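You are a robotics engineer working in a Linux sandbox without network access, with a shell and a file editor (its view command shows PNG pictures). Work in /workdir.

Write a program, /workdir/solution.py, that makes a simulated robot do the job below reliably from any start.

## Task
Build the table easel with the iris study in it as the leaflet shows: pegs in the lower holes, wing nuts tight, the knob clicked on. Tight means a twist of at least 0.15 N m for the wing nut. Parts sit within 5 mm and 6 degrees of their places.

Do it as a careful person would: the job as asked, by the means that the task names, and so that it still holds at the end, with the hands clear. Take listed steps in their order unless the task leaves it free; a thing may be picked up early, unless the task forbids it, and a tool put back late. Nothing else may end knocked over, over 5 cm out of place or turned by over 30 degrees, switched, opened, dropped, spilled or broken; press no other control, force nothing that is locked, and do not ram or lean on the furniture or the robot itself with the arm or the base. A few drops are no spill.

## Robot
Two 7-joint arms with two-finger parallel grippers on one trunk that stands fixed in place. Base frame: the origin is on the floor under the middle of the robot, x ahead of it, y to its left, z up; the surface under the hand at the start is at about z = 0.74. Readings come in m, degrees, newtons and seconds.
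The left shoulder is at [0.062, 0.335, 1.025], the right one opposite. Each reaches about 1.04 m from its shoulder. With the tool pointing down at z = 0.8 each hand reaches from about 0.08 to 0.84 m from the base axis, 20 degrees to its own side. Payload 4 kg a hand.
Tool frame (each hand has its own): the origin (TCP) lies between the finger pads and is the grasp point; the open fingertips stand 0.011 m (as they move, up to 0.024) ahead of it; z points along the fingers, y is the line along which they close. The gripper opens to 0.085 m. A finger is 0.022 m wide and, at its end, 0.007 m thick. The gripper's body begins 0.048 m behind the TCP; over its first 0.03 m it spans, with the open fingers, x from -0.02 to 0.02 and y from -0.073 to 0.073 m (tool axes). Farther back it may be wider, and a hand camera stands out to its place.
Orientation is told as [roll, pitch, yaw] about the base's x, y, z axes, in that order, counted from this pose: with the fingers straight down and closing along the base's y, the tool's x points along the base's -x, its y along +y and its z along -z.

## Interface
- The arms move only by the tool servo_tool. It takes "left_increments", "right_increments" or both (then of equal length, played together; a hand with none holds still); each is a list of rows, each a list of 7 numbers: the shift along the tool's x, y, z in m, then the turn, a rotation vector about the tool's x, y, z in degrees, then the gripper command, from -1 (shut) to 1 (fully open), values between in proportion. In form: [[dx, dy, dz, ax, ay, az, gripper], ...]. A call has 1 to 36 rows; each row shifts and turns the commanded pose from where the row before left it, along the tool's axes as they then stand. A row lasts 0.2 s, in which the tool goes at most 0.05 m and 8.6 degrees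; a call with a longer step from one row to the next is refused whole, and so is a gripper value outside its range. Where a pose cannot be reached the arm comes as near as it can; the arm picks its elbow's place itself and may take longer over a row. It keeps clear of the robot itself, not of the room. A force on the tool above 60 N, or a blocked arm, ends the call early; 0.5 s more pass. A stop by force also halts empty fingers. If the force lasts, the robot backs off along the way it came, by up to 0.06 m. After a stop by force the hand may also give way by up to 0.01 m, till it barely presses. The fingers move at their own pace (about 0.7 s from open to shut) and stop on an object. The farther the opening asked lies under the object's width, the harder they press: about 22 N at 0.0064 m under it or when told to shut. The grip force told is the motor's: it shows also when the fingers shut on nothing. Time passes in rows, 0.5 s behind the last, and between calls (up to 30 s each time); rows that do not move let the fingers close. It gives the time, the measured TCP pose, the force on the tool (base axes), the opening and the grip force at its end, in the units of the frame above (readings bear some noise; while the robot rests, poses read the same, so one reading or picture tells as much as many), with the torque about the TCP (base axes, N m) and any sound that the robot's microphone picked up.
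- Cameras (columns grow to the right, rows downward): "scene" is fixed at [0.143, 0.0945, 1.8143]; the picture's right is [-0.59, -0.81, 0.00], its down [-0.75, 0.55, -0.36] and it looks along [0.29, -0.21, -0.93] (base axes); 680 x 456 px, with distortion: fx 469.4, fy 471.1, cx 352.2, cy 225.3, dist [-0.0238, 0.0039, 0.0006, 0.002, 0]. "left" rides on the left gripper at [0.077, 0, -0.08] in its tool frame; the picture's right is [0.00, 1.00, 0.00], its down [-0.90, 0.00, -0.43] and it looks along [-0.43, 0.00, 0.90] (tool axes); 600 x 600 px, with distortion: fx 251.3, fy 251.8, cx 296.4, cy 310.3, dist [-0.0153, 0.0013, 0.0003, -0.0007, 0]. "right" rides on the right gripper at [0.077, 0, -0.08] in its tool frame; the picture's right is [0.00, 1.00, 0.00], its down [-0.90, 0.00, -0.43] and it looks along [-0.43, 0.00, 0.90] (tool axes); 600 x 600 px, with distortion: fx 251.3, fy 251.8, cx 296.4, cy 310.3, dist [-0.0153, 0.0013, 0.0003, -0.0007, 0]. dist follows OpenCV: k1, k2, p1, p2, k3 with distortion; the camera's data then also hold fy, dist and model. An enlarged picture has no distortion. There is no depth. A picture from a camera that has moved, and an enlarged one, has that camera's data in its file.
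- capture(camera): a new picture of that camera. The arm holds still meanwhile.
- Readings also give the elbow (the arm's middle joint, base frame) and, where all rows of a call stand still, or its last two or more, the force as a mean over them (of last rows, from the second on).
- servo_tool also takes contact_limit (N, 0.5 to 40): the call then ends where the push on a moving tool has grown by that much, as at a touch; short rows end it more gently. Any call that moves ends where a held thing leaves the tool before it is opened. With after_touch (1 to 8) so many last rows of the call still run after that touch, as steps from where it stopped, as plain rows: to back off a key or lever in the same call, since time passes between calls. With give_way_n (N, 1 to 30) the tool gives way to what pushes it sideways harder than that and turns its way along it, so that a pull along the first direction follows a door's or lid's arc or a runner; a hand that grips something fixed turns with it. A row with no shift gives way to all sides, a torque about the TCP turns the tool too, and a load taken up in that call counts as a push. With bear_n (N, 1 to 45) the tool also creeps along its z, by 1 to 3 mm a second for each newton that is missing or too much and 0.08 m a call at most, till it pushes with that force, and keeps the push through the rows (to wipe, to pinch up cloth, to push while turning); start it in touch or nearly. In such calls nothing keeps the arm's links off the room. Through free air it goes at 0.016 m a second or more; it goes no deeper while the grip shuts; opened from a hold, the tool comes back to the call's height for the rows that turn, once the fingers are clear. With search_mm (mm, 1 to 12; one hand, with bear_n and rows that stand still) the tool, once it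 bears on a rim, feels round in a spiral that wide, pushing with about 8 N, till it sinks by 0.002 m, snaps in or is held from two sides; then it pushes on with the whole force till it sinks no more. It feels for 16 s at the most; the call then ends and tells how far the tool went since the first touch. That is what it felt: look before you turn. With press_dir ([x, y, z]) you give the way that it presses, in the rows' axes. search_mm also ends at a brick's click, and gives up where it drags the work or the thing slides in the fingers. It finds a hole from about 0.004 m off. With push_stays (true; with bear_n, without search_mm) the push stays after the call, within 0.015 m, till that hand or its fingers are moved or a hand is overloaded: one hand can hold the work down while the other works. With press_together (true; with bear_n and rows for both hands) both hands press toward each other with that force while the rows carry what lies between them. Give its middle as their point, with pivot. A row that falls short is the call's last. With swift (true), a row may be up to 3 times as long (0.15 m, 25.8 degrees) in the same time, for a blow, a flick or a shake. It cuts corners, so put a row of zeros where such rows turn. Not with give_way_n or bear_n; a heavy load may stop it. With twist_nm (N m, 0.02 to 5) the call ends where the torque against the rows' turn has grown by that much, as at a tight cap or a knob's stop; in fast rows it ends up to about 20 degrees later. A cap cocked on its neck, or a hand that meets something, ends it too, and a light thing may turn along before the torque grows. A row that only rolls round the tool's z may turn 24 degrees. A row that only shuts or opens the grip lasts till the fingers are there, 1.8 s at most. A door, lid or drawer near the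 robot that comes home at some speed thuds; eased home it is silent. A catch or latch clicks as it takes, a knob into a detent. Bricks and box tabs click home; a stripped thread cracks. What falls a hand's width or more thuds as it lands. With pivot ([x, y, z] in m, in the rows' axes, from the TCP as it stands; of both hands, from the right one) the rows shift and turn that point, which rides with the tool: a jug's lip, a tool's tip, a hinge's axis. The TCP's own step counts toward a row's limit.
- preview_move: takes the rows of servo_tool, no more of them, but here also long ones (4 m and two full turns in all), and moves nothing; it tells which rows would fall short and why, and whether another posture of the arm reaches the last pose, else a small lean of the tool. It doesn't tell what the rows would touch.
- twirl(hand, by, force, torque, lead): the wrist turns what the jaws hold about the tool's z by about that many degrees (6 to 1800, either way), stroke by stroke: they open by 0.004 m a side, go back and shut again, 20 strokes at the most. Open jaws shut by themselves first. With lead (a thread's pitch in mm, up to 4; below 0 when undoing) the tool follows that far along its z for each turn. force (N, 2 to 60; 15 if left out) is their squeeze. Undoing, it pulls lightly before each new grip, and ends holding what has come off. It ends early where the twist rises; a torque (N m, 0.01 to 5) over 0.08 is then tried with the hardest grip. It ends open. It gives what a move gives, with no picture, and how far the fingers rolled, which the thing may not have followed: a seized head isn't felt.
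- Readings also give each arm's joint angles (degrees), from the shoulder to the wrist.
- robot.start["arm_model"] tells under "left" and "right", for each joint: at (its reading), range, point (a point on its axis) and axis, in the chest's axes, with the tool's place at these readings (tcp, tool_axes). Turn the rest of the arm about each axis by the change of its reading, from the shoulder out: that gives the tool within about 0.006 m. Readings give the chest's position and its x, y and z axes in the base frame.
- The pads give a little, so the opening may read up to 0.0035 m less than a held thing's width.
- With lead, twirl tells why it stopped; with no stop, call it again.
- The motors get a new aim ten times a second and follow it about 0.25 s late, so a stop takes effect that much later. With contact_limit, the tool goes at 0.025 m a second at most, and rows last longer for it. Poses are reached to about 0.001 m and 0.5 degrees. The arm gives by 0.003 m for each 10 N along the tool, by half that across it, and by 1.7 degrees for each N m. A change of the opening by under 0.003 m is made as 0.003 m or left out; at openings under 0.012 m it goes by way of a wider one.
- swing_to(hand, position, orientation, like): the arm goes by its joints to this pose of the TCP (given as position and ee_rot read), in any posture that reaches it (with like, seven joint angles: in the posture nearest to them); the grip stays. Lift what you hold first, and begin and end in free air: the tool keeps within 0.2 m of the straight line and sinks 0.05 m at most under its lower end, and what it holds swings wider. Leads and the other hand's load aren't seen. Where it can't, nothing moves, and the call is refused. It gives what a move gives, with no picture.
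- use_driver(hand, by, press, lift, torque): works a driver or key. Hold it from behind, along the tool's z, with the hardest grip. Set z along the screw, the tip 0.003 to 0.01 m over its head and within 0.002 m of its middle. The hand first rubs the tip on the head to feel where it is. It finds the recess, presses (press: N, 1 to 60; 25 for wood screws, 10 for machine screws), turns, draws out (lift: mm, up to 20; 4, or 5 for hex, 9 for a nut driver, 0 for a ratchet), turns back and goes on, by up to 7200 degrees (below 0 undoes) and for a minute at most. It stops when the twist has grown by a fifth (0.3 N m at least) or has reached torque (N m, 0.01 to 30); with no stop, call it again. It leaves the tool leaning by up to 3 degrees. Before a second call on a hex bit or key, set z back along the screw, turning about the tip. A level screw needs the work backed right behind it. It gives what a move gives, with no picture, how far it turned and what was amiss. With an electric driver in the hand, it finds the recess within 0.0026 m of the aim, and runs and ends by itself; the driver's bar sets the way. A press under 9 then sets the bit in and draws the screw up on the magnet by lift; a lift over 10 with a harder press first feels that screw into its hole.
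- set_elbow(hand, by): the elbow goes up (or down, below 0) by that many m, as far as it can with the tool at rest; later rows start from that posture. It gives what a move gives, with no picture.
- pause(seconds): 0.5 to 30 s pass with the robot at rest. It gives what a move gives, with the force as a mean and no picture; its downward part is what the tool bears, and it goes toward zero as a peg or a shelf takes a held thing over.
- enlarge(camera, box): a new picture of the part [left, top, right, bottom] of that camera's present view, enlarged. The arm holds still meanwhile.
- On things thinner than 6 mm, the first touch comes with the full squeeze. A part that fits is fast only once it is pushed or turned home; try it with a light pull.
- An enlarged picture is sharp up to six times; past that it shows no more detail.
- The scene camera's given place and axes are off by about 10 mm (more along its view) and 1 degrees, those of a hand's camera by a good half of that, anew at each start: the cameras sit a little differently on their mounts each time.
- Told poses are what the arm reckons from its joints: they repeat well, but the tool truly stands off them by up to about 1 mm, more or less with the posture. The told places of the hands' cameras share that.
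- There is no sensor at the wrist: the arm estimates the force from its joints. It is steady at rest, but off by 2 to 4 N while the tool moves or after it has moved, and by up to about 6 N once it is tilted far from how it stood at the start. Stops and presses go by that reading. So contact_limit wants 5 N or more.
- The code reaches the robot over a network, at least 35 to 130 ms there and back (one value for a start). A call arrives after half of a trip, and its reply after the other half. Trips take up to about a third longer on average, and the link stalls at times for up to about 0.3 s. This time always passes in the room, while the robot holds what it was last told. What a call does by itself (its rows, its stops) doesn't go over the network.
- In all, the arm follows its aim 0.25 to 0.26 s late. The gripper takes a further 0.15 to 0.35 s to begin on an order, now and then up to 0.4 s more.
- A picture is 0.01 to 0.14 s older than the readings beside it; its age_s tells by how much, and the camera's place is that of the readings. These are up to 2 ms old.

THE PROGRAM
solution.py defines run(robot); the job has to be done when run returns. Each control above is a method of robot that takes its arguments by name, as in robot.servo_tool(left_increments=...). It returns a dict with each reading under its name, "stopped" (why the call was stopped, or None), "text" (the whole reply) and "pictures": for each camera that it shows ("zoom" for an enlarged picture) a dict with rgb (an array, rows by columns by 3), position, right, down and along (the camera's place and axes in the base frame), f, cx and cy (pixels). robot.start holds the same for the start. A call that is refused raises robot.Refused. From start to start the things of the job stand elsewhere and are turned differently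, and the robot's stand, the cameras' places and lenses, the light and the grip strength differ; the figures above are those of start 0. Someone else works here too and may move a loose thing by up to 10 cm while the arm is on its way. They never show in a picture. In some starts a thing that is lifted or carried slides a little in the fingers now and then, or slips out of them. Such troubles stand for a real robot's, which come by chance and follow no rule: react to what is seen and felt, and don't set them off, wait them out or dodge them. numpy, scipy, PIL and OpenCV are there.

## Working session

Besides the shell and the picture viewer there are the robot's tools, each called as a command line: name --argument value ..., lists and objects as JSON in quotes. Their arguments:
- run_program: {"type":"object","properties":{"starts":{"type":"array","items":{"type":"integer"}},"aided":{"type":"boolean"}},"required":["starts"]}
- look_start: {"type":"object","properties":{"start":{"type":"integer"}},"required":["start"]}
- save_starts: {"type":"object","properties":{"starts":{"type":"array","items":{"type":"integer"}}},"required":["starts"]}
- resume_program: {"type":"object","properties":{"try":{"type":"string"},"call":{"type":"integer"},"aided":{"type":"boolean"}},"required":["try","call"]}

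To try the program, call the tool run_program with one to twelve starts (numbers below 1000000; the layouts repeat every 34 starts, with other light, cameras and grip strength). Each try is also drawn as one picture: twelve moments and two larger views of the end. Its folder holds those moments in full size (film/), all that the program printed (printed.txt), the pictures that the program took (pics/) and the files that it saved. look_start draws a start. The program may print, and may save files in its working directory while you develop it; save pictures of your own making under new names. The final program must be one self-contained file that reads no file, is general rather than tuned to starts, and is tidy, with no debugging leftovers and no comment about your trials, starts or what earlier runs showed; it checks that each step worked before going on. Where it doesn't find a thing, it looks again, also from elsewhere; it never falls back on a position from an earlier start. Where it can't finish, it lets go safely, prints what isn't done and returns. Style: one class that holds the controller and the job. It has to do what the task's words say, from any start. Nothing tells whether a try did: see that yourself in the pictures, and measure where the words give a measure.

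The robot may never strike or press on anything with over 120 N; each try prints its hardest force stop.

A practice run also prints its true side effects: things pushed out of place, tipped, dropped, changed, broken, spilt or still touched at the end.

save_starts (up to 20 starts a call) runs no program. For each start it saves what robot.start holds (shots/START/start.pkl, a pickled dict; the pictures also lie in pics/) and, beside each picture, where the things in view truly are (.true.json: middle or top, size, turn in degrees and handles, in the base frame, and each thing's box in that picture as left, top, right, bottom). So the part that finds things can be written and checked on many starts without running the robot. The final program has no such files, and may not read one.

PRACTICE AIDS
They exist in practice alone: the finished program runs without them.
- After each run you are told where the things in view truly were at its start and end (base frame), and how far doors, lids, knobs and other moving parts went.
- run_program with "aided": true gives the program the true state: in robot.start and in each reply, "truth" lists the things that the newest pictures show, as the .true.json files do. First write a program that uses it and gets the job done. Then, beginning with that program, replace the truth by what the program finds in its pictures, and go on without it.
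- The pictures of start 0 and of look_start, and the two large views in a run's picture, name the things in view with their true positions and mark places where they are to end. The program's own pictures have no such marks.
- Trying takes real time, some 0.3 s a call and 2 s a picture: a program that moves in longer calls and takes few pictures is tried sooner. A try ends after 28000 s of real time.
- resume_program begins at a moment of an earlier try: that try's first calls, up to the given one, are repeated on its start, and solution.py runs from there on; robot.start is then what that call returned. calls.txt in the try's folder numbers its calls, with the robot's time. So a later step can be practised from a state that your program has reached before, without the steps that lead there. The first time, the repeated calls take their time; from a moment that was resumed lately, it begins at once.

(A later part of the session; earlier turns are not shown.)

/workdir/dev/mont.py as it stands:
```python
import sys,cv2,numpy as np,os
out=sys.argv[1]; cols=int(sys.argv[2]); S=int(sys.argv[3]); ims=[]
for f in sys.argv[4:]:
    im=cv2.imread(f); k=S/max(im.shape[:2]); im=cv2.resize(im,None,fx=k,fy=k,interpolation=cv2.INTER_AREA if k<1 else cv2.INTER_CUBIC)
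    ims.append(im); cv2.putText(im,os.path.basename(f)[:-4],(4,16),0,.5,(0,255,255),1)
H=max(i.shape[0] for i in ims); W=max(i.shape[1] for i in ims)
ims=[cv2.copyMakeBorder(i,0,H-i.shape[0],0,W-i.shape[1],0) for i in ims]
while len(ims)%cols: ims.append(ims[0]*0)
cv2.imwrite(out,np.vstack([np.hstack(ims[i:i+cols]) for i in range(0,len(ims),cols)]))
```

run_program --starts '[0,1]' --aided true

```text
start 0: the program ran to its end; ended at 480 s after 279 calls; force stops 0; side effects: none; picture: runs/040_start0/film.png
truly, at the start (base frame, m): weighted easel sole middle [0.485, -0.125, 0.754], turned -90.0 degrees; easel foot middle [0.414, 0.034, 0.766], turned 82.0 degrees; easel upright middle [0.514, 0.099, 0.749], turned -90.0 degrees; ledge peg middle [0.286, -0.081, 0.747], turned -109.0 degrees; easel foot middle [0.636, -0.227, 0.766], turned -174.0 degrees; easel upright middle [0.473, -0.322, 0.749], turned -108.0 degrees; ledge peg middle [0.331, -0.154, 0.747], turned -92.0 degrees; picture ledge middle [0.597, -0.527, 0.748], turned -55.0 degrees; top rail middle [0.325, -0.37, 0.746], turned 79.0 degrees; easel mast middle [0.487, 0.135, 0.752], turned -178.0 degrees; iris study middle [0.635, -0.021, 0.819], turned -99.0 degrees; picture clamp middle [0.386, -0.092, 0.749], turned -3.0 degrees; brush trough middle [0.468, 0.185, 0.748], turned 178.0 degrees; wing nut middle [0.553, -0.205, 0.746], turned -150.0 degrees; wing nut middle [0.286, -0.156, 0.746], turned -89.0 degrees; mast knob middle [0.42, -0.214, 0.748], turned -109.0 degrees
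truly, at the end (base frame, m): weighted easel sole middle [0.493, -0.125, 0.754], turned -86.0 degrees; easel foot middle [0.493, -0.195, 0.766], turned -86.0 degrees; easel upright middle [0.488, -0.056, 0.852], turned -86.0 degrees; ledge peg middle [0.477, -0.057, 0.809], turned -86.0 degrees; easel foot middle [0.483, -0.056, 0.766], turned -86.0 degrees; easel upright middle [0.498, -0.195, 0.853], turned -86.0 degrees; ledge peg middle [0.47, -0.196, 0.799], turned -87.0 degrees; picture ledge middle [0.597, -0.527, 0.748], turned -55.0 degrees; top rail middle [0.419, 0.041, 0.746], turned -180.0 degrees; easel mast middle [0.487, 0.135, 0.752], turned -178.0 degrees; iris study middle [0.635, -0.021, 0.819], turned -99.0 degrees; picture clamp middle [0.341, -0.04, 0.749], turned -20.0 degrees; brush trough middle [0.468, 0.185, 0.748], turned 178.0 degrees; wing nut middle [0.56, 0.019, 0.746], turned -99.0 degrees; wing nut middle [0.286, -0.156, 0.746], turned -89.0 degrees; mast knob middle [0.699, 0.08, 0.748], turned -67.0 degrees
0.12 -0.04 -0.01] part [35.    0.71] mates [54.    0.24] F [-1.5 -0.1 -1. ]
[408 #246]   seated False peg [32.    0.06] [ 0.41  1.62 -0.18] [-0.4  -0.28 -0.01] true [ -5.32  -1.24 -11.29]
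With 7 parts in place: the peg is not seen in its seat.
[417 #251]   easel 1230 0.42 [ 1.25  3.45 -0.12 11.38]
[417 #251]   seated False peg [24.    0.29] [ 0.41  1.62 -0.18] [-0.4  -0.28 -0.01] true [ -9.57   0.11 -11.18]
[417 #251]   LOSE peg review
[417 #252]   detect left 0.72 [] cpu 0.26
[417 #252]     swing left [ 19.  48. -31.  49.   3.  88. -11.] -> [-15.   2.   0.  92.   0.  86. 130.] 
[426 #254]   detect scene 0.72 [] cpu 0.4
[436 #259]   detect right 0.72 [] cpu 0.49
[436 #259]   detect right 0.66 [] cpu 0.37
[439 #261]   detect scene 0.66 [] cpu 0.55
[439 #262]   detect scene 0.66 [('peg', [0.571, -0.191, 0.747])] cpu 0.59
[439 #262] PLAN 6 rail right stage 3.02 w 28 (0.327,-0.359,0.768) tilt 30 dir -101 camup -0.5 | (0.406,0.040,0.768) tilt 30 dir -0 camup -0.5 cpu 1.19
[439 #262]     swing right [-77.   9. -71.  90.   9.  87. 120.] -> [ 22.  28.   0. 129.  35.  46.  27.] 
[447 #264]   look rail mark 1.0 True share 1.0 moved [-0.07  1.05] 0.04 true [0.59 1.24 0.  ]
[447 #265]   verify scene (peg 0.57), trough 0.95, (ledge 0.96), (rail 0.73), nut 0.85, nut 0.92, mast 0.98, study 0.84, clamp 0.91, knob 0.78
[461 #271]   hold True 349 0.91 slid [-0.35 -0.49 -0.51] [ 0.23 -0.28  0.01] true [-0.66  1.39 -1.01]
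[464 #273]   push lay left 1.83 F [1.  0.6 0.8]
[467 #276]   look rail mark 0.83 True share 0.9 moved [-0.86 -0.91] 0.0 true [-0.1   1.25  0.  ]
[467 #276]   verify right clamp 0.85
With 6 parts in place: there is no way to bring the peg to its seat.
With 6 parts in place: there is no way to bring the peg to its seat.
With 6 parts in place: there is no way to bring the peg to its seat.
With 6 parts in place: there is no way to bring the peg to its seat.
With 6 parts in place: there is no way to bring the peg to its seat.
With 6 parts in place: there is no way to bring the peg to its seat.
With 6 parts in place: there is no way to bring the peg to its seat.
With 6 parts in place: there is no way to bring the peg to its seat.
With 6 parts in place: there is no way to bring the peg to its seat.
With 6 parts in place: there is no way to bring the peg to its seat.
[472 #277]     swing right [ 42.  25. -28. 102.  49.  54.  84.] -> [-78.  13. -80.  79.  13.  99. 115.] 
Not done: peg, trough, ledge, rail, nut, nut, mast, study, clamp, knob.
[480 #279] END cpu 54.91

start 1: the program ran to its end; ended at 744 s after 471 calls; force stops 0; side effects: none; picture: runs/040_start1/film.png
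truly, at the start (base frame, m): weighted easel sole middle [0.571, -0.091, 0.754], turned -50.0 degrees; easel foot middle [0.534, -0.295, 0.766], turned -141.0 degrees; easel upright middle [0.498, 0.057, 0.749], turned -57.0 degrees; ledge peg middle [0.487, -0.183, 0.747], turned -22.0 degrees; easel foot middle [0.747, -0.188, 0.766], turned -30.0 degrees; easel upright middle [0.798, -0.235, 0.749], turned -48.0 degrees; ledge peg middle [0.633, -0.25, 0.747], turned -54.0 degrees; picture ledge middle [0.883, -0.347, 0.748], turned 164.0 degrees; top rail middle [0.756, -0.433, 0.746], turned 108.0 degrees; easel mast middle [0.471, 0.109, 0.752], turned -136.0 degrees; iris study middle [0.713, 0.032, 0.819], turned -54.0 degrees; picture clamp middle [0.45, -0.098, 0.749], turned -40.0 degrees; brush trough middle [0.412, 0.109, 0.748], turned 46.0 degrees; wing nut middle [0.358, -0.067, 0.746], turned 119.0 degrees; wing nut middle [0.656, -0.031, 0.746], turned 155.0 degrees; mast knob middle [0.294, -0.016, 0.748], turned 111.0 degrees
truly, at the end (base frame, m): weighted easel sole middle [0.571, -0.091, 0.754], turned -50.0 degrees; easel foot middle [0.522, -0.041, 0.766], turned -51.0 degrees; easel upright middle [0.525, -0.038, 0.852], turned -52.0 degrees; easel foot middle [0.612, -0.148, 0.766], turned -50.0 degrees; easel upright middle [0.616, -0.145, 0.852], turned -50.0 degrees; ledge peg middle [0.515, -0.046, 0.809], turned -47.0 degrees; picture ledge middle [0.562, -0.098, 0.824], turned -50.0 degrees; top rail middle [0.57, -0.091, 0.936], turned 131.0 degrees; easel mast middle [0.44, 0.08, 0.752], turned -140.0 degrees; iris study middle [0.713, 0.032, 0.819], turned -54.0 degrees; picture clamp middle [0.54, 0.08, 0.749], turned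 -40.0 degrees; brush trough middle [0.519, -0.133, 0.768], turned -50.0 degrees; wing nut middle [0.525, -0.038, 0.951], turned -54.0 degrees; wing nut middle [0.434, -0.052, 0.749], turned -108.0 degrees; mast knob middle [0.48, 0.04, 0.748], turned 122.0 degrees
tilt 0 dir -49 camup 0.0 | (0.438,0.078,0.766) tilt 0 dir -140 camup 0.0 cpu 0.57
[690 #430]   look mast mark 0.97 True share 0.99 moved [ 0.15 -0.1 ] 0.02 true [-0.34  0.11  0.  ]
[690 #430]   verify left (clamp 1.00), (knob 0.00)
[690 #431]   verify scene nut 0.80, mast 0.68, study 0.83, clamp 0.87, knob 0.89
[698 #437]   hold True 168 0.95 slid [-0.05 -0.13  3.43] [-0.03 -1.12 -0.06] true [-0.3   0.33  3.65]
[704 #442]   look mast mark 0.98 True share 1.0 moved [ 0.4 -0.4] 0.07 true [0.04 0.26 0.  ]
[704 #442]   verify left (clamp 0.95), (knob 0.00)
[704 #442] PLAN 11 knob left stage 1.66 w 22 (0.293,-0.017,0.766) tilt 0 dir 154 camup 0.0 | (0.480,0.040,0.766) tilt 0 dir 160 camup 0.0 cpu 1.07
[708 #444]   look knob mark 0.76 True share 0.62 moved [2.11 0.12] 3.43 true [-1.26  0.46  0.  ]
[708 #444]   verify left (mast 0.63)
[708 #445]   verify scene nut 0.80, mast 0.93, study 0.83, clamp 0.86, (knob 0.00)
[717 #451]   hold False 146 0.45 slid [0. 0. 0.] [0. 0. 0.] true [ 0.78  0.54 -2.22]
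[722 #456]   look knob mark 0.82 True share 0.7 moved [0.25 0.03] 3.98 true [-0.36  0.64  0.  ]
[722 #456]   verify left (clamp 0.90)
[722 #456] PLAN 11 knob left stage 1.57 w 22 (0.480,0.039,0.766) tilt 0 dir 156 camup 0.0 | (0.480,0.040,0.766) tilt 0 dir 160 camup 0.0 cpu 1.12
[725 #458]   look knob mark 0.74 True share 0.58 moved [-0.14  0.32] 0.21 true [-0.22  0.32  0.  ]
[725 #458]   verify left (clamp 0.89)
[725 #459]   verify scene nut 0.80, (mast 0.98), study 0.82, (clamp 0.00), (knob 0.00)
[733 #465]   hold False 146 0.42 slid [0. 0. 0.] [0. 0. 0.] true [-0.15  0.97 -1.31]
[739 #470]   look knob mark 0.81 True share 0.69 moved [ 0.14 -0.11] 1.39 true [-0.29  0.03  0.  ]
[739 #470]   verify left (clamp 0.90)
With 11 parts in place: there is no way to bring the nut to its seat.
With 11 parts in place: there is no way to bring the nut to its seat.
With 11 parts in place: there is no way to bring the nut to its seat.
With 11 parts in place: there is no way to bring the nut to its seat.
With 11 parts in place: there is no way to bring the nut to its seat.
With 11 parts in place: there is no way to bring the nut to its seat.
With 11 parts in place: there is no way to bring the nut to its seat.
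With 11 parts in place: there is no way to bring the nut to its seat.
With 11 parts in place: there is no way to bring the nut to its seat.
With 11 parts in place: there is no way to bring the nut to its seat.
Not done: nut, mast, study, clamp, knob.
[744 #471] END cpu 55.29
```

```bash
cd /workdir; cut -c1-230 runs/040_start0/printed.txt | head -150
```

```text
[32 #19]   detect left 0.7 [('sole', [0.483, -0.127, 0.754]), ('foot', [0.411, 0.033, 0.766]), ('foot', [0.635, -0.229, 0.766]), ('upright', [0.512, 0.099, 0.749]), ('peg', [0.328, -0.157, 0.747]), ('peg', [0.282, -0.084, 0.747]),
[32 #19] calibrate 4513 0.93
[32 #19]   detect scene 0.75 [('sole', [0.485, -0.126, 0.754]), ('foot', [0.414, 0.034, 0.766]), ('foot', [0.637, -0.228, 0.766]), ('upright', [0.474, -0.324, 0.749]), ('upright', [0.515, 0.099, 0.749]), ('peg', [0.331, -0.155, 0.
[32 #19]   detect scene 0.75 [('ledge', [0.597, -0.529, 0.748])] cpu 0.41
[32 #19] calibrate 7289 0.92
[32 #19] survey done; missing [] mounts [ 1.55  0.44  2.18 -0.13 -0.29  0.15] [ 1.43 -3.96 -6.73  0.17 -0.51  0.12]
[32 #19] site [ 0.49 -0.13] -90.04 done 1 cpu 9.12
[32 #19] PLAN 1 nut right stage 1.17 w 34 (0.552,-0.203,0.764) tilt 0 dir 103 camup 0.0 | (0.556,0.021,0.764) tilt 0 dir 170 camup 0.0 cpu 0.2
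[32 #19]     swing right [-33.  31. -19. 101. -32.  65. -56.] -> [ 14.  40.   0.  91.  -0.  49. 106.] 
[69 #21]   look nut mark 0.93 True share 0.94 moved [-0.18 -0.73] 0.11 true [-0.62  2.41 -0.5 ]
[69 #22]   verify scene foot 0.92, (foot 0.00), upright 0.92, upright 0.89, peg 0.88, peg 0.80, trough 0.95, (ledge 0.00), rail 0.85, nut 0.90, (nut 0.00), mast 0.95, study 0.84, clamp 0.86, knob 0.98
[80 #28]   hold True 208 0.76 slid [ 1.27 -0.45 -1.5 ] [ 0.31 -0.27 -0.53] true [-0.35  1.62 -1.24]
[86 #33]   look nut mark 0.67 True share 0.51 moved [ 1.35 -2.35] 4.31 true [-1.2   1.35 -0.5 ]
[86 #33] PLAN 1 clamp left stage 0.56 w 47 (0.393,-0.093,0.763) tilt 0 dir 177 camup 0.0 | (0.347,-0.042,0.763) tilt 0 dir 160 camup 0.0 cpu 1.26
[86 #33]     swing right [ 29.  52. -13.  66.  12.  63. 128.] -> [-80.  13. -80.  90.  13.  88. 115.] 
[98 #36]   look clamp mark 0.95 True share 0.96 moved [-0.5   0.67] 0.06 true [0.45 0.23 0.  ]
[98 #36]   verify left peg 0.79
[98 #37]   verify scene (foot 0.00), (foot 0.00), (upright 0.78), (upright 0.00), (peg 0.00), peg 0.79, (trough 0.00), ledge 0.96, rail 0.89, nut 0.87, (nut 0.00), (mast 0.00), study 0.89, (clamp 0.00), (knob 0.00)
[106 #43]   hold True 412 0.88 slid [-0.06 -0.11 -0.5 ] [-0.38 -0.39  0.12] true [ 0.83  0.42 -0.59]
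[110 #45]   push lay left 1.53 F [0.2 0.7 3.9]
[113 #48]   look clamp mark 0.97 True share 0.97 moved [ 0.3  -0.32] 0.13 true [0.61 0.4  0.  ]
[113 #48]   verify left (foot 0.93), peg 0.80
[113 #48] PLAN 1 knob left stage 4.16 w 22 (0.420,-0.215,0.766) tilt 0 dir 152 camup 0.0 | (0.700,0.080,0.766) tilt 0 dir -170 camup 0.0 cpu 1.37
[116 #50]   look knob mark 0.66 True share 0.54 moved [0.15 1.04] 2.0 true [0.27 0.25 0.  ]
[116 #51]   verify scene (foot 0.00), (foot 0.00), (upright 0.00), (upright 0.00), peg 0.87, peg 0.81, (trough 1.00), (ledge 1.00), rail 0.87, nut 0.88, (nut 0.00), (mast 0.00), study 0.87, (clamp 0.80), (knob 0.00)
[128 #57]   hold False 138 0.45 slid [0. 0. 0.] [0. 0. 0.] true [ 1.02  1.21 -1.88]
[134 #62]   look knob mark 0.7 True share 0.62 moved [-0.19 -0.88] 0.59 true [-0.41  1.06  0.  ]
[134 #62] PLAN 1 foot right seat 0.62 w 72 (0.638,-0.233,0.781) tilt 15 dir -174 camup -0.3 | (0.485,-0.054,0.781) tilt 15 dir -90 camup -0.3 cpu 0.77
[143 #65]   look foot mark 0.85 True share 0.95 moved [-0.57  0.52] 0.14 true [0.35 0.88 0.  ]
[143 #66]   verify scene foot 0.92, foot 0.91, upright 0.92, upright 0.88, peg 0.87, peg 0.81, trough 0.95, (ledge 1.00), rail 0.81, nut 0.83, nut 0.91, mast 0.94, study 0.80, clamp 0.93, knob 0.84
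[154 #72]   hold True 277 0.92 slid [ 0.06 -0.44 -0.98] [0.15 0.38 0.35] true [-0.19  1.14 -0.31]
[154 #72]   easel 107 0.95 [ 0.63 -0.33 -0.   -1.07]
[156 #74]   meas approach off [ 0.28  0.25 20.42] [ 0.25  0.32 -0.03] part [275.     0.84] mates [108.     0.92] F [ 0.4 -0.8  0. ]
[156 #74]   insight [147.54 195.29]
[157 #76]   meas insert off [ 0.36  0.03 22.02] [-0.03 -0.01  0.01] part [279.     0.91] mates [108.     0.94] F [-0.1 -1.1  1.2]
[163 #80]     call servo_tool ['insert', 'push', 'push'] F [ 1.  -1.   1.8] stopped in row 6 (right hand): the force on the tool changed by as muc [] []
[164 #81]   push insert left 2.85 F [-0.1 -1.7  5.3]
[164 #82]   meas insert off [0.15 0.43 0.68] [ 0.23 -0.21  0.02] part [247.    0.9] mates [107.     0.91] F [-0.1 -1.7  5.3]
[168 #85]   seated True foot [160.     0.98] [-0.14  0.5   0.8 ] [ 0.13 -0.22  0.13] true [-0.24  1.1  -0.85]
[168 #85] PLAN 2 foot right seat 0.71 w 72 (0.410,0.048,0.777) tilt 15 dir -98 camup -0.3 | (0.484,-0.209,0.777) tilt 15 dir 90 camup -0.3 cpu 0.53
[170 #87]   look foot mark 0.8 True share 0.94 moved [ 0.45 -1.5 ] 0.33 true [-0.16  0.77  0.  ]
[170 #88]   verify scene (foot 0.81), (upright 0.00), (upright 0.00), peg 0.88, peg 0.91, (trough 0.90), (ledge 0.00), (rail 0.00), nut 0.82, (nut 0.00), (mast 0.85), (study 0.00), clamp 0.90, (knob 0.00)
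[184 #94]   hold True 249 0.91 slid [ 0.44 -0.36 -0.97] [ 0.26 -0.34 -0.05] true [ 0.26  0.57 -0.18]
[184 #94]   easel 108 0.93 [-1.11  0.99 -0.38  4.15]
[186 #96]   meas approach off [ 0.38 -0.81 21.86] [ 0.29 -0.14 -0.29] part [251.     0.84] mates [85.    0.95] F [-0.5 -0.4  0.1]
[186 #96]   insight [133.24 156.73]
[187 #98]   meas insert off [ 0.34 -0.5  21.98] [ 0.3  -0.2   0.22] part [247.     0.84] mates [85.    0.93] F [-0.3 -0.5 -0.4]
[193 #102]     call servo_tool ['insert', 'push', 'push'] F [-1.4 -0.5  0. ] stopped in row 5 (right hand): the force on the tool changed by as muc [] []
[194 #103]     call servo_tool ['insert', 'push', 'push'] F [-1.4 -1.   0.1] stopped in row 2 (right hand): the force on the tool changed by as muc [] []
[194 #103]   push insert left 14.75 F [-1.4 -1.   0.1]
[195 #105]   meas insert off [ 0.66 -0.99 17.48] [ 0.08 -0.    0.22] part [241.     0.86] mates [83.    0.96] F [ 1.  -0.6 -1.9]
[199 #108]     call servo_tool ['insert', 'push', 'push'] F [-0.8  0.4  0.8] stopped in row 5 (right hand): the force on the tool changed by as muc [] []
[200 #109]   push insert left 2.64 F [-1.2  0.   4.5]
[200 #110]   meas insert off [0.62 0.16 0.64] [ 0.29  0.13 -0.07] part [218.     0.77] mates [76.    0.96] F [-1.2  0.   4.5]
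[204 #113]   seated True foot [160.     0.97] [0.17 0.32 0.59] [0.12 0.13 0.2 ] true [-0.8   1.01 -0.61]
[204 #113] PLAN 3 upright left seat 2.29 w 18 (0.528,0.099,0.769) tilt 30 dir 180 camup 0.5 | (0.466,-0.056,0.866) tilt 60 dir 0 camup -0.9 cpu 0.32
[213 #116]   look upright mark 0.97 True share 0.98 moved [-1.02 -0.71] 0.04 true [0.12 0.81 0.  ]
[213 #116]   verify left mast 0.69
[213 #117]   verify scene upright 0.91, upright 0.92, peg 0.87, peg 0.80, trough 0.95, ledge 0.96, rail 0.89, nut 0.89, nut 0.84, mast 0.89, study 0.85, clamp 0.91, (knob 0.00)
[220 #121]     swing left [ 13.  64. -22.  48.   6.  97. 152.] -> [ 41.  38. -43. 109.  94.  79.  46.] load
[229 #124]   hold True 108 0.94 slid [-0.19 -0.27  1.18] [-0.09  0.77  0.13] true [-1.53 -0.1  -0.31]
[229 #124]   easel 262 0.95 [-1.18 -0.31 -0.36 -1.4 ]
[230 #126]   meas approach off [-0.11 -0.75 46.19] [-0.1   0.12 -0.67] part [88.    0.97] mates [184.     0.95] F [-2.1 -0.4  0.8]
[230 #126]   insight [195.69 492.78]
[231 #128]   meas insert off [ 0.28 -0.06 45.96] [-0.16  0.13 -0.17] part [88.    0.95] mates [185.     0.86] F [-2.3 -0.3  0.8]
[239 #132]     call servo_tool ['insert', 'push', 'push'] F [-0.9  0.6  1.9] stopped in row 11 (left hand): the force on the tool changed by as muc [] []
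[239 #132]   push insert left 2.44 F [-0.9  0.6  1.9]
[239 #133]   meas insert off [-0.   -0.21  0.23] [ 0.28 -0.08 -0.06] part [90.    0.92] mates [186.     0.97] F [-0.9  0.6  1.9]
[242 #136]   seated True upright [99.    0.97] [0.07 0.35 0.4 ] [0.25 0.11 1.24] true [-0.1  -0.18 -1.42]
[242 #136] PLAN 4 upright right stage 2.34 w 18 (0.486,-0.328,0.766) tilt 0 dir -18 camup -0.0 | (0.433,0.042,0.766) tilt 0 dir 10 camup -0.0 cpu 0.59
[250 #139]   look upright mark 0.98 True share 0.97 moved [ 0.16 -0.79] 0.01 true [-0.31  2.67  0.  ]
[250 #139]   verify right rail 0.86
[250 #140]   verify scene upright 0.80, peg 0.88, peg 0.82, trough 0.95, (ledge 0.00), rail 0.83, nut 0.76, nut 0.91, mast 0.99, study 0.81, clamp 0.91, knob 0.77
[262 #146]   hold True 207 0.98 slid [ 0.44 -0.42 -0.87] [-0.04 -0.56  0.3 ] true [-0.67  1.93 -1.  ]
[265 #148]   push lay left 1.96 F [-2.  -1.6  2. ]
[268 #151]   look upright mark 0.97 True share 0.97 moved [ 0.02 -0.88] 0.05 true [-0.89  2.07  0.  ]
[268 #151]   verify right clamp 0.98
[268 #151] PLAN 4 upright left seat 2.17 w 18 (0.426,0.040,0.767) tilt 45 dir -170 camup 0.7 | (0.467,-0.195,0.860) tilt 45 dir -0 camup -0.7 cpu 0.27
[277 #154]   look upright mark 0.89 True share 1.0 moved [-1.2   0.58] 0.23 true [0.39 1.08 0.  ]
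[277 #154]   verify left clamp 0.79
[277 #155]   verify scene upright 0.88, peg 0.81, peg 0.80, trough 0.96, ledge 0.98, rail 0.91, nut 0.89, (nut 0.00), mast 0.96, study 0.79, clamp 0.91, (knob 0.00)
[292 #162]   hold True 111 0.91 slid [ 0.21 -0.37 -0.02] [-0.05  0.31  0.03] true [ 0.09  0.25 -0.11]
[292 #162]   easel 444 0.93 [ 0.51 -0.41  0.13  0.47]
[294 #164]   meas approach off [ 0.24 -0.23 46.94] [ 0.53  0.19 -0.51] part [99.    0.97] mates [224.     0.89] F [-0.7  0.6  1. ]
[294 #164]   insight [ 89.65 263.23]
[295 #166]   meas insert off [ 0.28  0.98 46.59] [ 0.24 -0.28  0.02] part [99.    0.98] mates [228.     0.87] F [-0.4  0.   0.2]
[302 #170]   push insert left 2.43 F [-1.6  0.2  4.1]
[302 #171]   meas insert off [0.21 0.58 0.36] [0.79 0.11 0.14] part [107.     0.98] mates [223.    0.8] F [-1.6  0.2  4.1]
[305 #174]   seated True upright [103.     0.96] [0.69 1.34 0.36] [ 0.6  -0.06  0.23] true [-0.2   0.02 -0.77]
[305 #174] PLAN 5 peg left seat 2.87 w 14 (0.313,-0.154,0.768) tilt 15 dir -2 camup -0.3 | (0.457,-0.044,0.829) tilt 33 dir -62 camup -0.2 cpu 0.14
[307 #176]   look peg mark 0.88 True share 0.89 moved [0.4  0.92] 0.35 true [ 0.22 -0.7   0.  ]
[307 #176]   verify left nut 0.93
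[307 #177]   verify scene (peg 0.00), (peg 0.00), (trough 0.00), ledge 0.96, (rail 0.83), (nut 0.00), (nut 0.00), (mast 0.00), study 0.82, (clamp 0.00), knob 0.95
[316 #182]     swing left [  9.  32. -42. 120.  67.  10.  72.] -> [ -0.  51. -60. 122. 110.  29.  38.] load
With 5 parts in place: swing_to was refused: it found no way there; nothing moved.
[318 #185]   hold True 106 0.71 slid [ 0.49 -0.37 -0.82] [0.12 0.04 0.35] true [ 1.11 -0.24 -0.93]
[321 #187]     call servo_tool ['lay', 'push', 'push'] F [ 1.4  0.8 -0.2] stopped in row 4 (left hand): the force on the tool changed by as much [] []
[324 #190]   look peg mark 0.88 True share 0.85 moved [ 0.7 -0.1] 0.29 true [ 0.41 -0.21  0.  ]
[324 #190]   verify left nut 0.91
[336 #197]   easel 1034 0.79 [ 0.86 -0.13 -0.43 -0.16]
[336 #197]   seated True upright [163.     0.83] [0.88 0.98 0.36] [ 0.47 -0.26 -0.13] true [ 0.03  0.91 -0.33]
[336 #197] PLAN 5 peg right seat 3.01 w 14 (0.268,-0.076,0.768) tilt 15 dir -18 camup 0.3 | (0.457,-0.045,0.828) tilt 33 dir -62 camup 0.2 cpu 0.14
[343 #199]   look peg mark 0.86 True share 0.91 moved [0.93 0.28] 0.39 true [-0.12  0.51  0.  ]
[343 #199]   verify right (clamp 0.99)
[343 #200]   verify scene (peg 0.00), (peg 0.00), trough 0.96, ledge 0.98, (rail 0.71), (nut 0.00), nut 0.91, mast 0.98, study 0.81, clamp 0.79, knob 0.77
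[352 #206]   hold True 54 0.83 slid [ 0.3  -0.47 -0.23] [ 0.08 -0.93 -0.12] true [-0.64  0.55 -0.34]
[352 #206]   easel 802 0.93 [ 0.49  0.68  0.44 -1.16]
[354 #208]   meas approach off [  1.37 -22.92  -0.61] [0.13 0.08 0.14] part [73.    0.88] mates [146.     0.93] F [-1.6 -1.3  0.6]
[354 #208]   insight [ 0.   25.21]
[356 #211]   meas peek off [   2.46 -105.89   -0.47] [0.1  0.05 1.09] part [42.    0.79] mates [174.     0.93] F [-0.9 -1.9  1.1]
[360 #214]   meas insert off [ -0.19 -23.77  -0.39] [ 0.   -0.02 -0.  ] part [88.    0.88] mates [144.     0.94] F [-2.5 -2.6  1.1]
[366 #219]   meas insert off [ 0.42  0.01 -0.  ] [ 0.08 -0.06 -0.07] part [16.    0.88] mates [245.     0.58] F [-2.3 -0.7  2.7]
[370 #222]   seated True peg [27.    0.89] [ 0.32 -0.14  0.31] [-0.02 -1.23  0.1 ] true [-0.9  -0.27 -1.69]
[370 #222] PLAN 6 peg left seat 5.97 w 14 (0.314,-0.153,0.768) tilt 15 dir -2 camup -0.3 | (0.457,-0.185,0.829) tilt 33 dir -62 camup -0.2 cpu 0.11
[372 #223]     swing right [ 56.  37.  -3.  68.  30.  93. -59.] -> [-80.  13. -80.  90.  13.  88. 115.] 
[386 #226]   look peg mark 0.86 True share 0.85 moved [ 0.1 -0. ] 0.05 true [ 0.31 -0.21  0.  ]
[386 #226]   verify left nut 0.91
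[386 #227]   verify scene (peg 0.00), (trough 0.00), ledge 0.96, (rail 0.86), (nut 0.00), (nut 0.00), (mast 0.00), study 0.86, (clamp 0.00), knob 0.84
[394 #233]   hold True 63 0.76 slid [-0.49 -0.45 -0.3 ] [ 0.1  -0.27  0.22] true [-0.61 -0.11 -0.08]
[394 #233]   easel 240 0.79 [-0.78  0.38  0.74  2.92]
[396 #235]   meas approach off [ -0.48 -22.75  -0.6 ] [ 0.16 -0.4   0.5 ] part [64.    0.75] mates [78.    0.83] F [-1.9  0.1 -0.5]
[396 #235]   insight [ 11.85 226.93]
[397 #237]   meas insert off [  0.58 -22.34   0.03] [-0.12 -0.    0.01] part [63.    0.79] mates [80.    0.88] F [-1.2  0.6 -1.6]
[404 #241]     call servo_tool ['insert', 'push', 'push'] F [-2.5 -0.3 -1.5] stopped in row 6 (left hand): the force on the tool changed by as much [] []
[404 #243]   meas insert off [-0.22  1.02 -0.45] [-0.12 -0.04 -0.01] part [35.    0.71] mates [54.    0.24] F [-1.5 -0.1 -1. ]
[408 #246]   seated False peg [32.    0.06] [ 0.41  1.62 -0.18] [-0.4  -0.28 -0.01] true [ -5.32  -1.24 -11.29]
With 7 parts in place: the peg is not seen in its seat.
[417 #251]   easel 1230 0.42 [ 1.25  3.45 -0.12 11.38]
[417 #251]   seated False peg [24.    0.29] [ 0.41  1.62 -0.18] [-0.4  -0.28 -0.01] true [ -9.57   0.11 -11.18]
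[417 #251]   LOSE peg review
[417 #252]   detect left 0.72 [] cpu 0.26
[417 #252]     swing left [ 19.  48. -31.  49.   3.  88. -11.] -> [-15.   2.   0.  92.   0.  86. 130.] 
[426 #254]   detect scene 0.72 [] cpu 0.4
[436 #259]   detect right 0.72 [] cpu 0.49
[436 #259]   detect right 0.66 [] cpu 0.37
[439 #261]   detect scene 0.66 [] cpu 0.55
[439 #262]   detect scene 0.66 [('peg', [0.571, -0.191, 0.747])] cpu 0.59
[439 #262] PLAN 6 rail right stage 3.02 w 28 (0.327,-0.359,0.768) tilt 30 dir -101 camup -0.5 | (0.406,0.040,0.768) tilt 30 dir -0 camup -0.5 cpu 1.19
[439 #262]     swing right [-77.   9. -71.  90.   9.  87. 120.] -> [ 22.  28.   0. 129.  35.  46.  27.] 
[447 #264]   look rail mark 1.0 True share 1.0 moved [-0.07  1.05] 0.04 true [0.59 1.24 0.  ]
[447 #265]   verify scene (peg 0.57), trough 0.95, (ledge 0.96), (rail 0.73), nut 0.85, nut 0.92, mast 0.98, study 0.84, clamp 0.91, knob 0.78
[461 #271]   hold True 349 0.91 slid [-0.35 -0.49 -0.51] [ 0.23 -0.28  0.01] true [-0.66  1.39 -1.01]
[464 #273]   push lay left 1.83 F [1.  0.6 0.8]
[467 #276]   look rail mark 0.83 True share 0.9 moved [-0.86 -0.91] 0.0 true [-0.1   1.25  0.  ]
[467 #276]   verify right clamp 0.85
With 6 parts in place: there is no way to bring the peg to its seat.
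With 6 parts in place: there is no way to bring the peg to its seat.
With 6 parts in place: there is no way to bring the peg to its seat.
With 6 parts in place: there is no way to bring the peg to its seat.
With 6 parts in place: there is no way to bring the peg to its seat.
```

```bash
cd /workdir/runs/040_start0 && ls f02[0-5]* && python3 ../../dev/mont.py /tmp/m.png 3 600 f0208* f0214* f0219* f0235* f0237* f0243*
```

```text
f0206_easel.jpg
f0206_hold_peg.jpg
f0208_meas_peg.jpg
f0211_meas_peg.jpg
f0214_meas_peg.jpg
f0219_meas_peg.jpg
f0222_seated_peg.jpg
f0226_look_peg.jpg
f0233_easel.jpg
f0233_hold_peg.jpg
f0235_meas_peg.jpg
f0237_meas_peg.jpg
f0243_meas_peg.jpg
f0246_seated_peg.jpg
f0251_easel.jpg
f0251_easel1.jpg
f0251_seated_peg.jpg
f0251_seated_peg1.jpg
```

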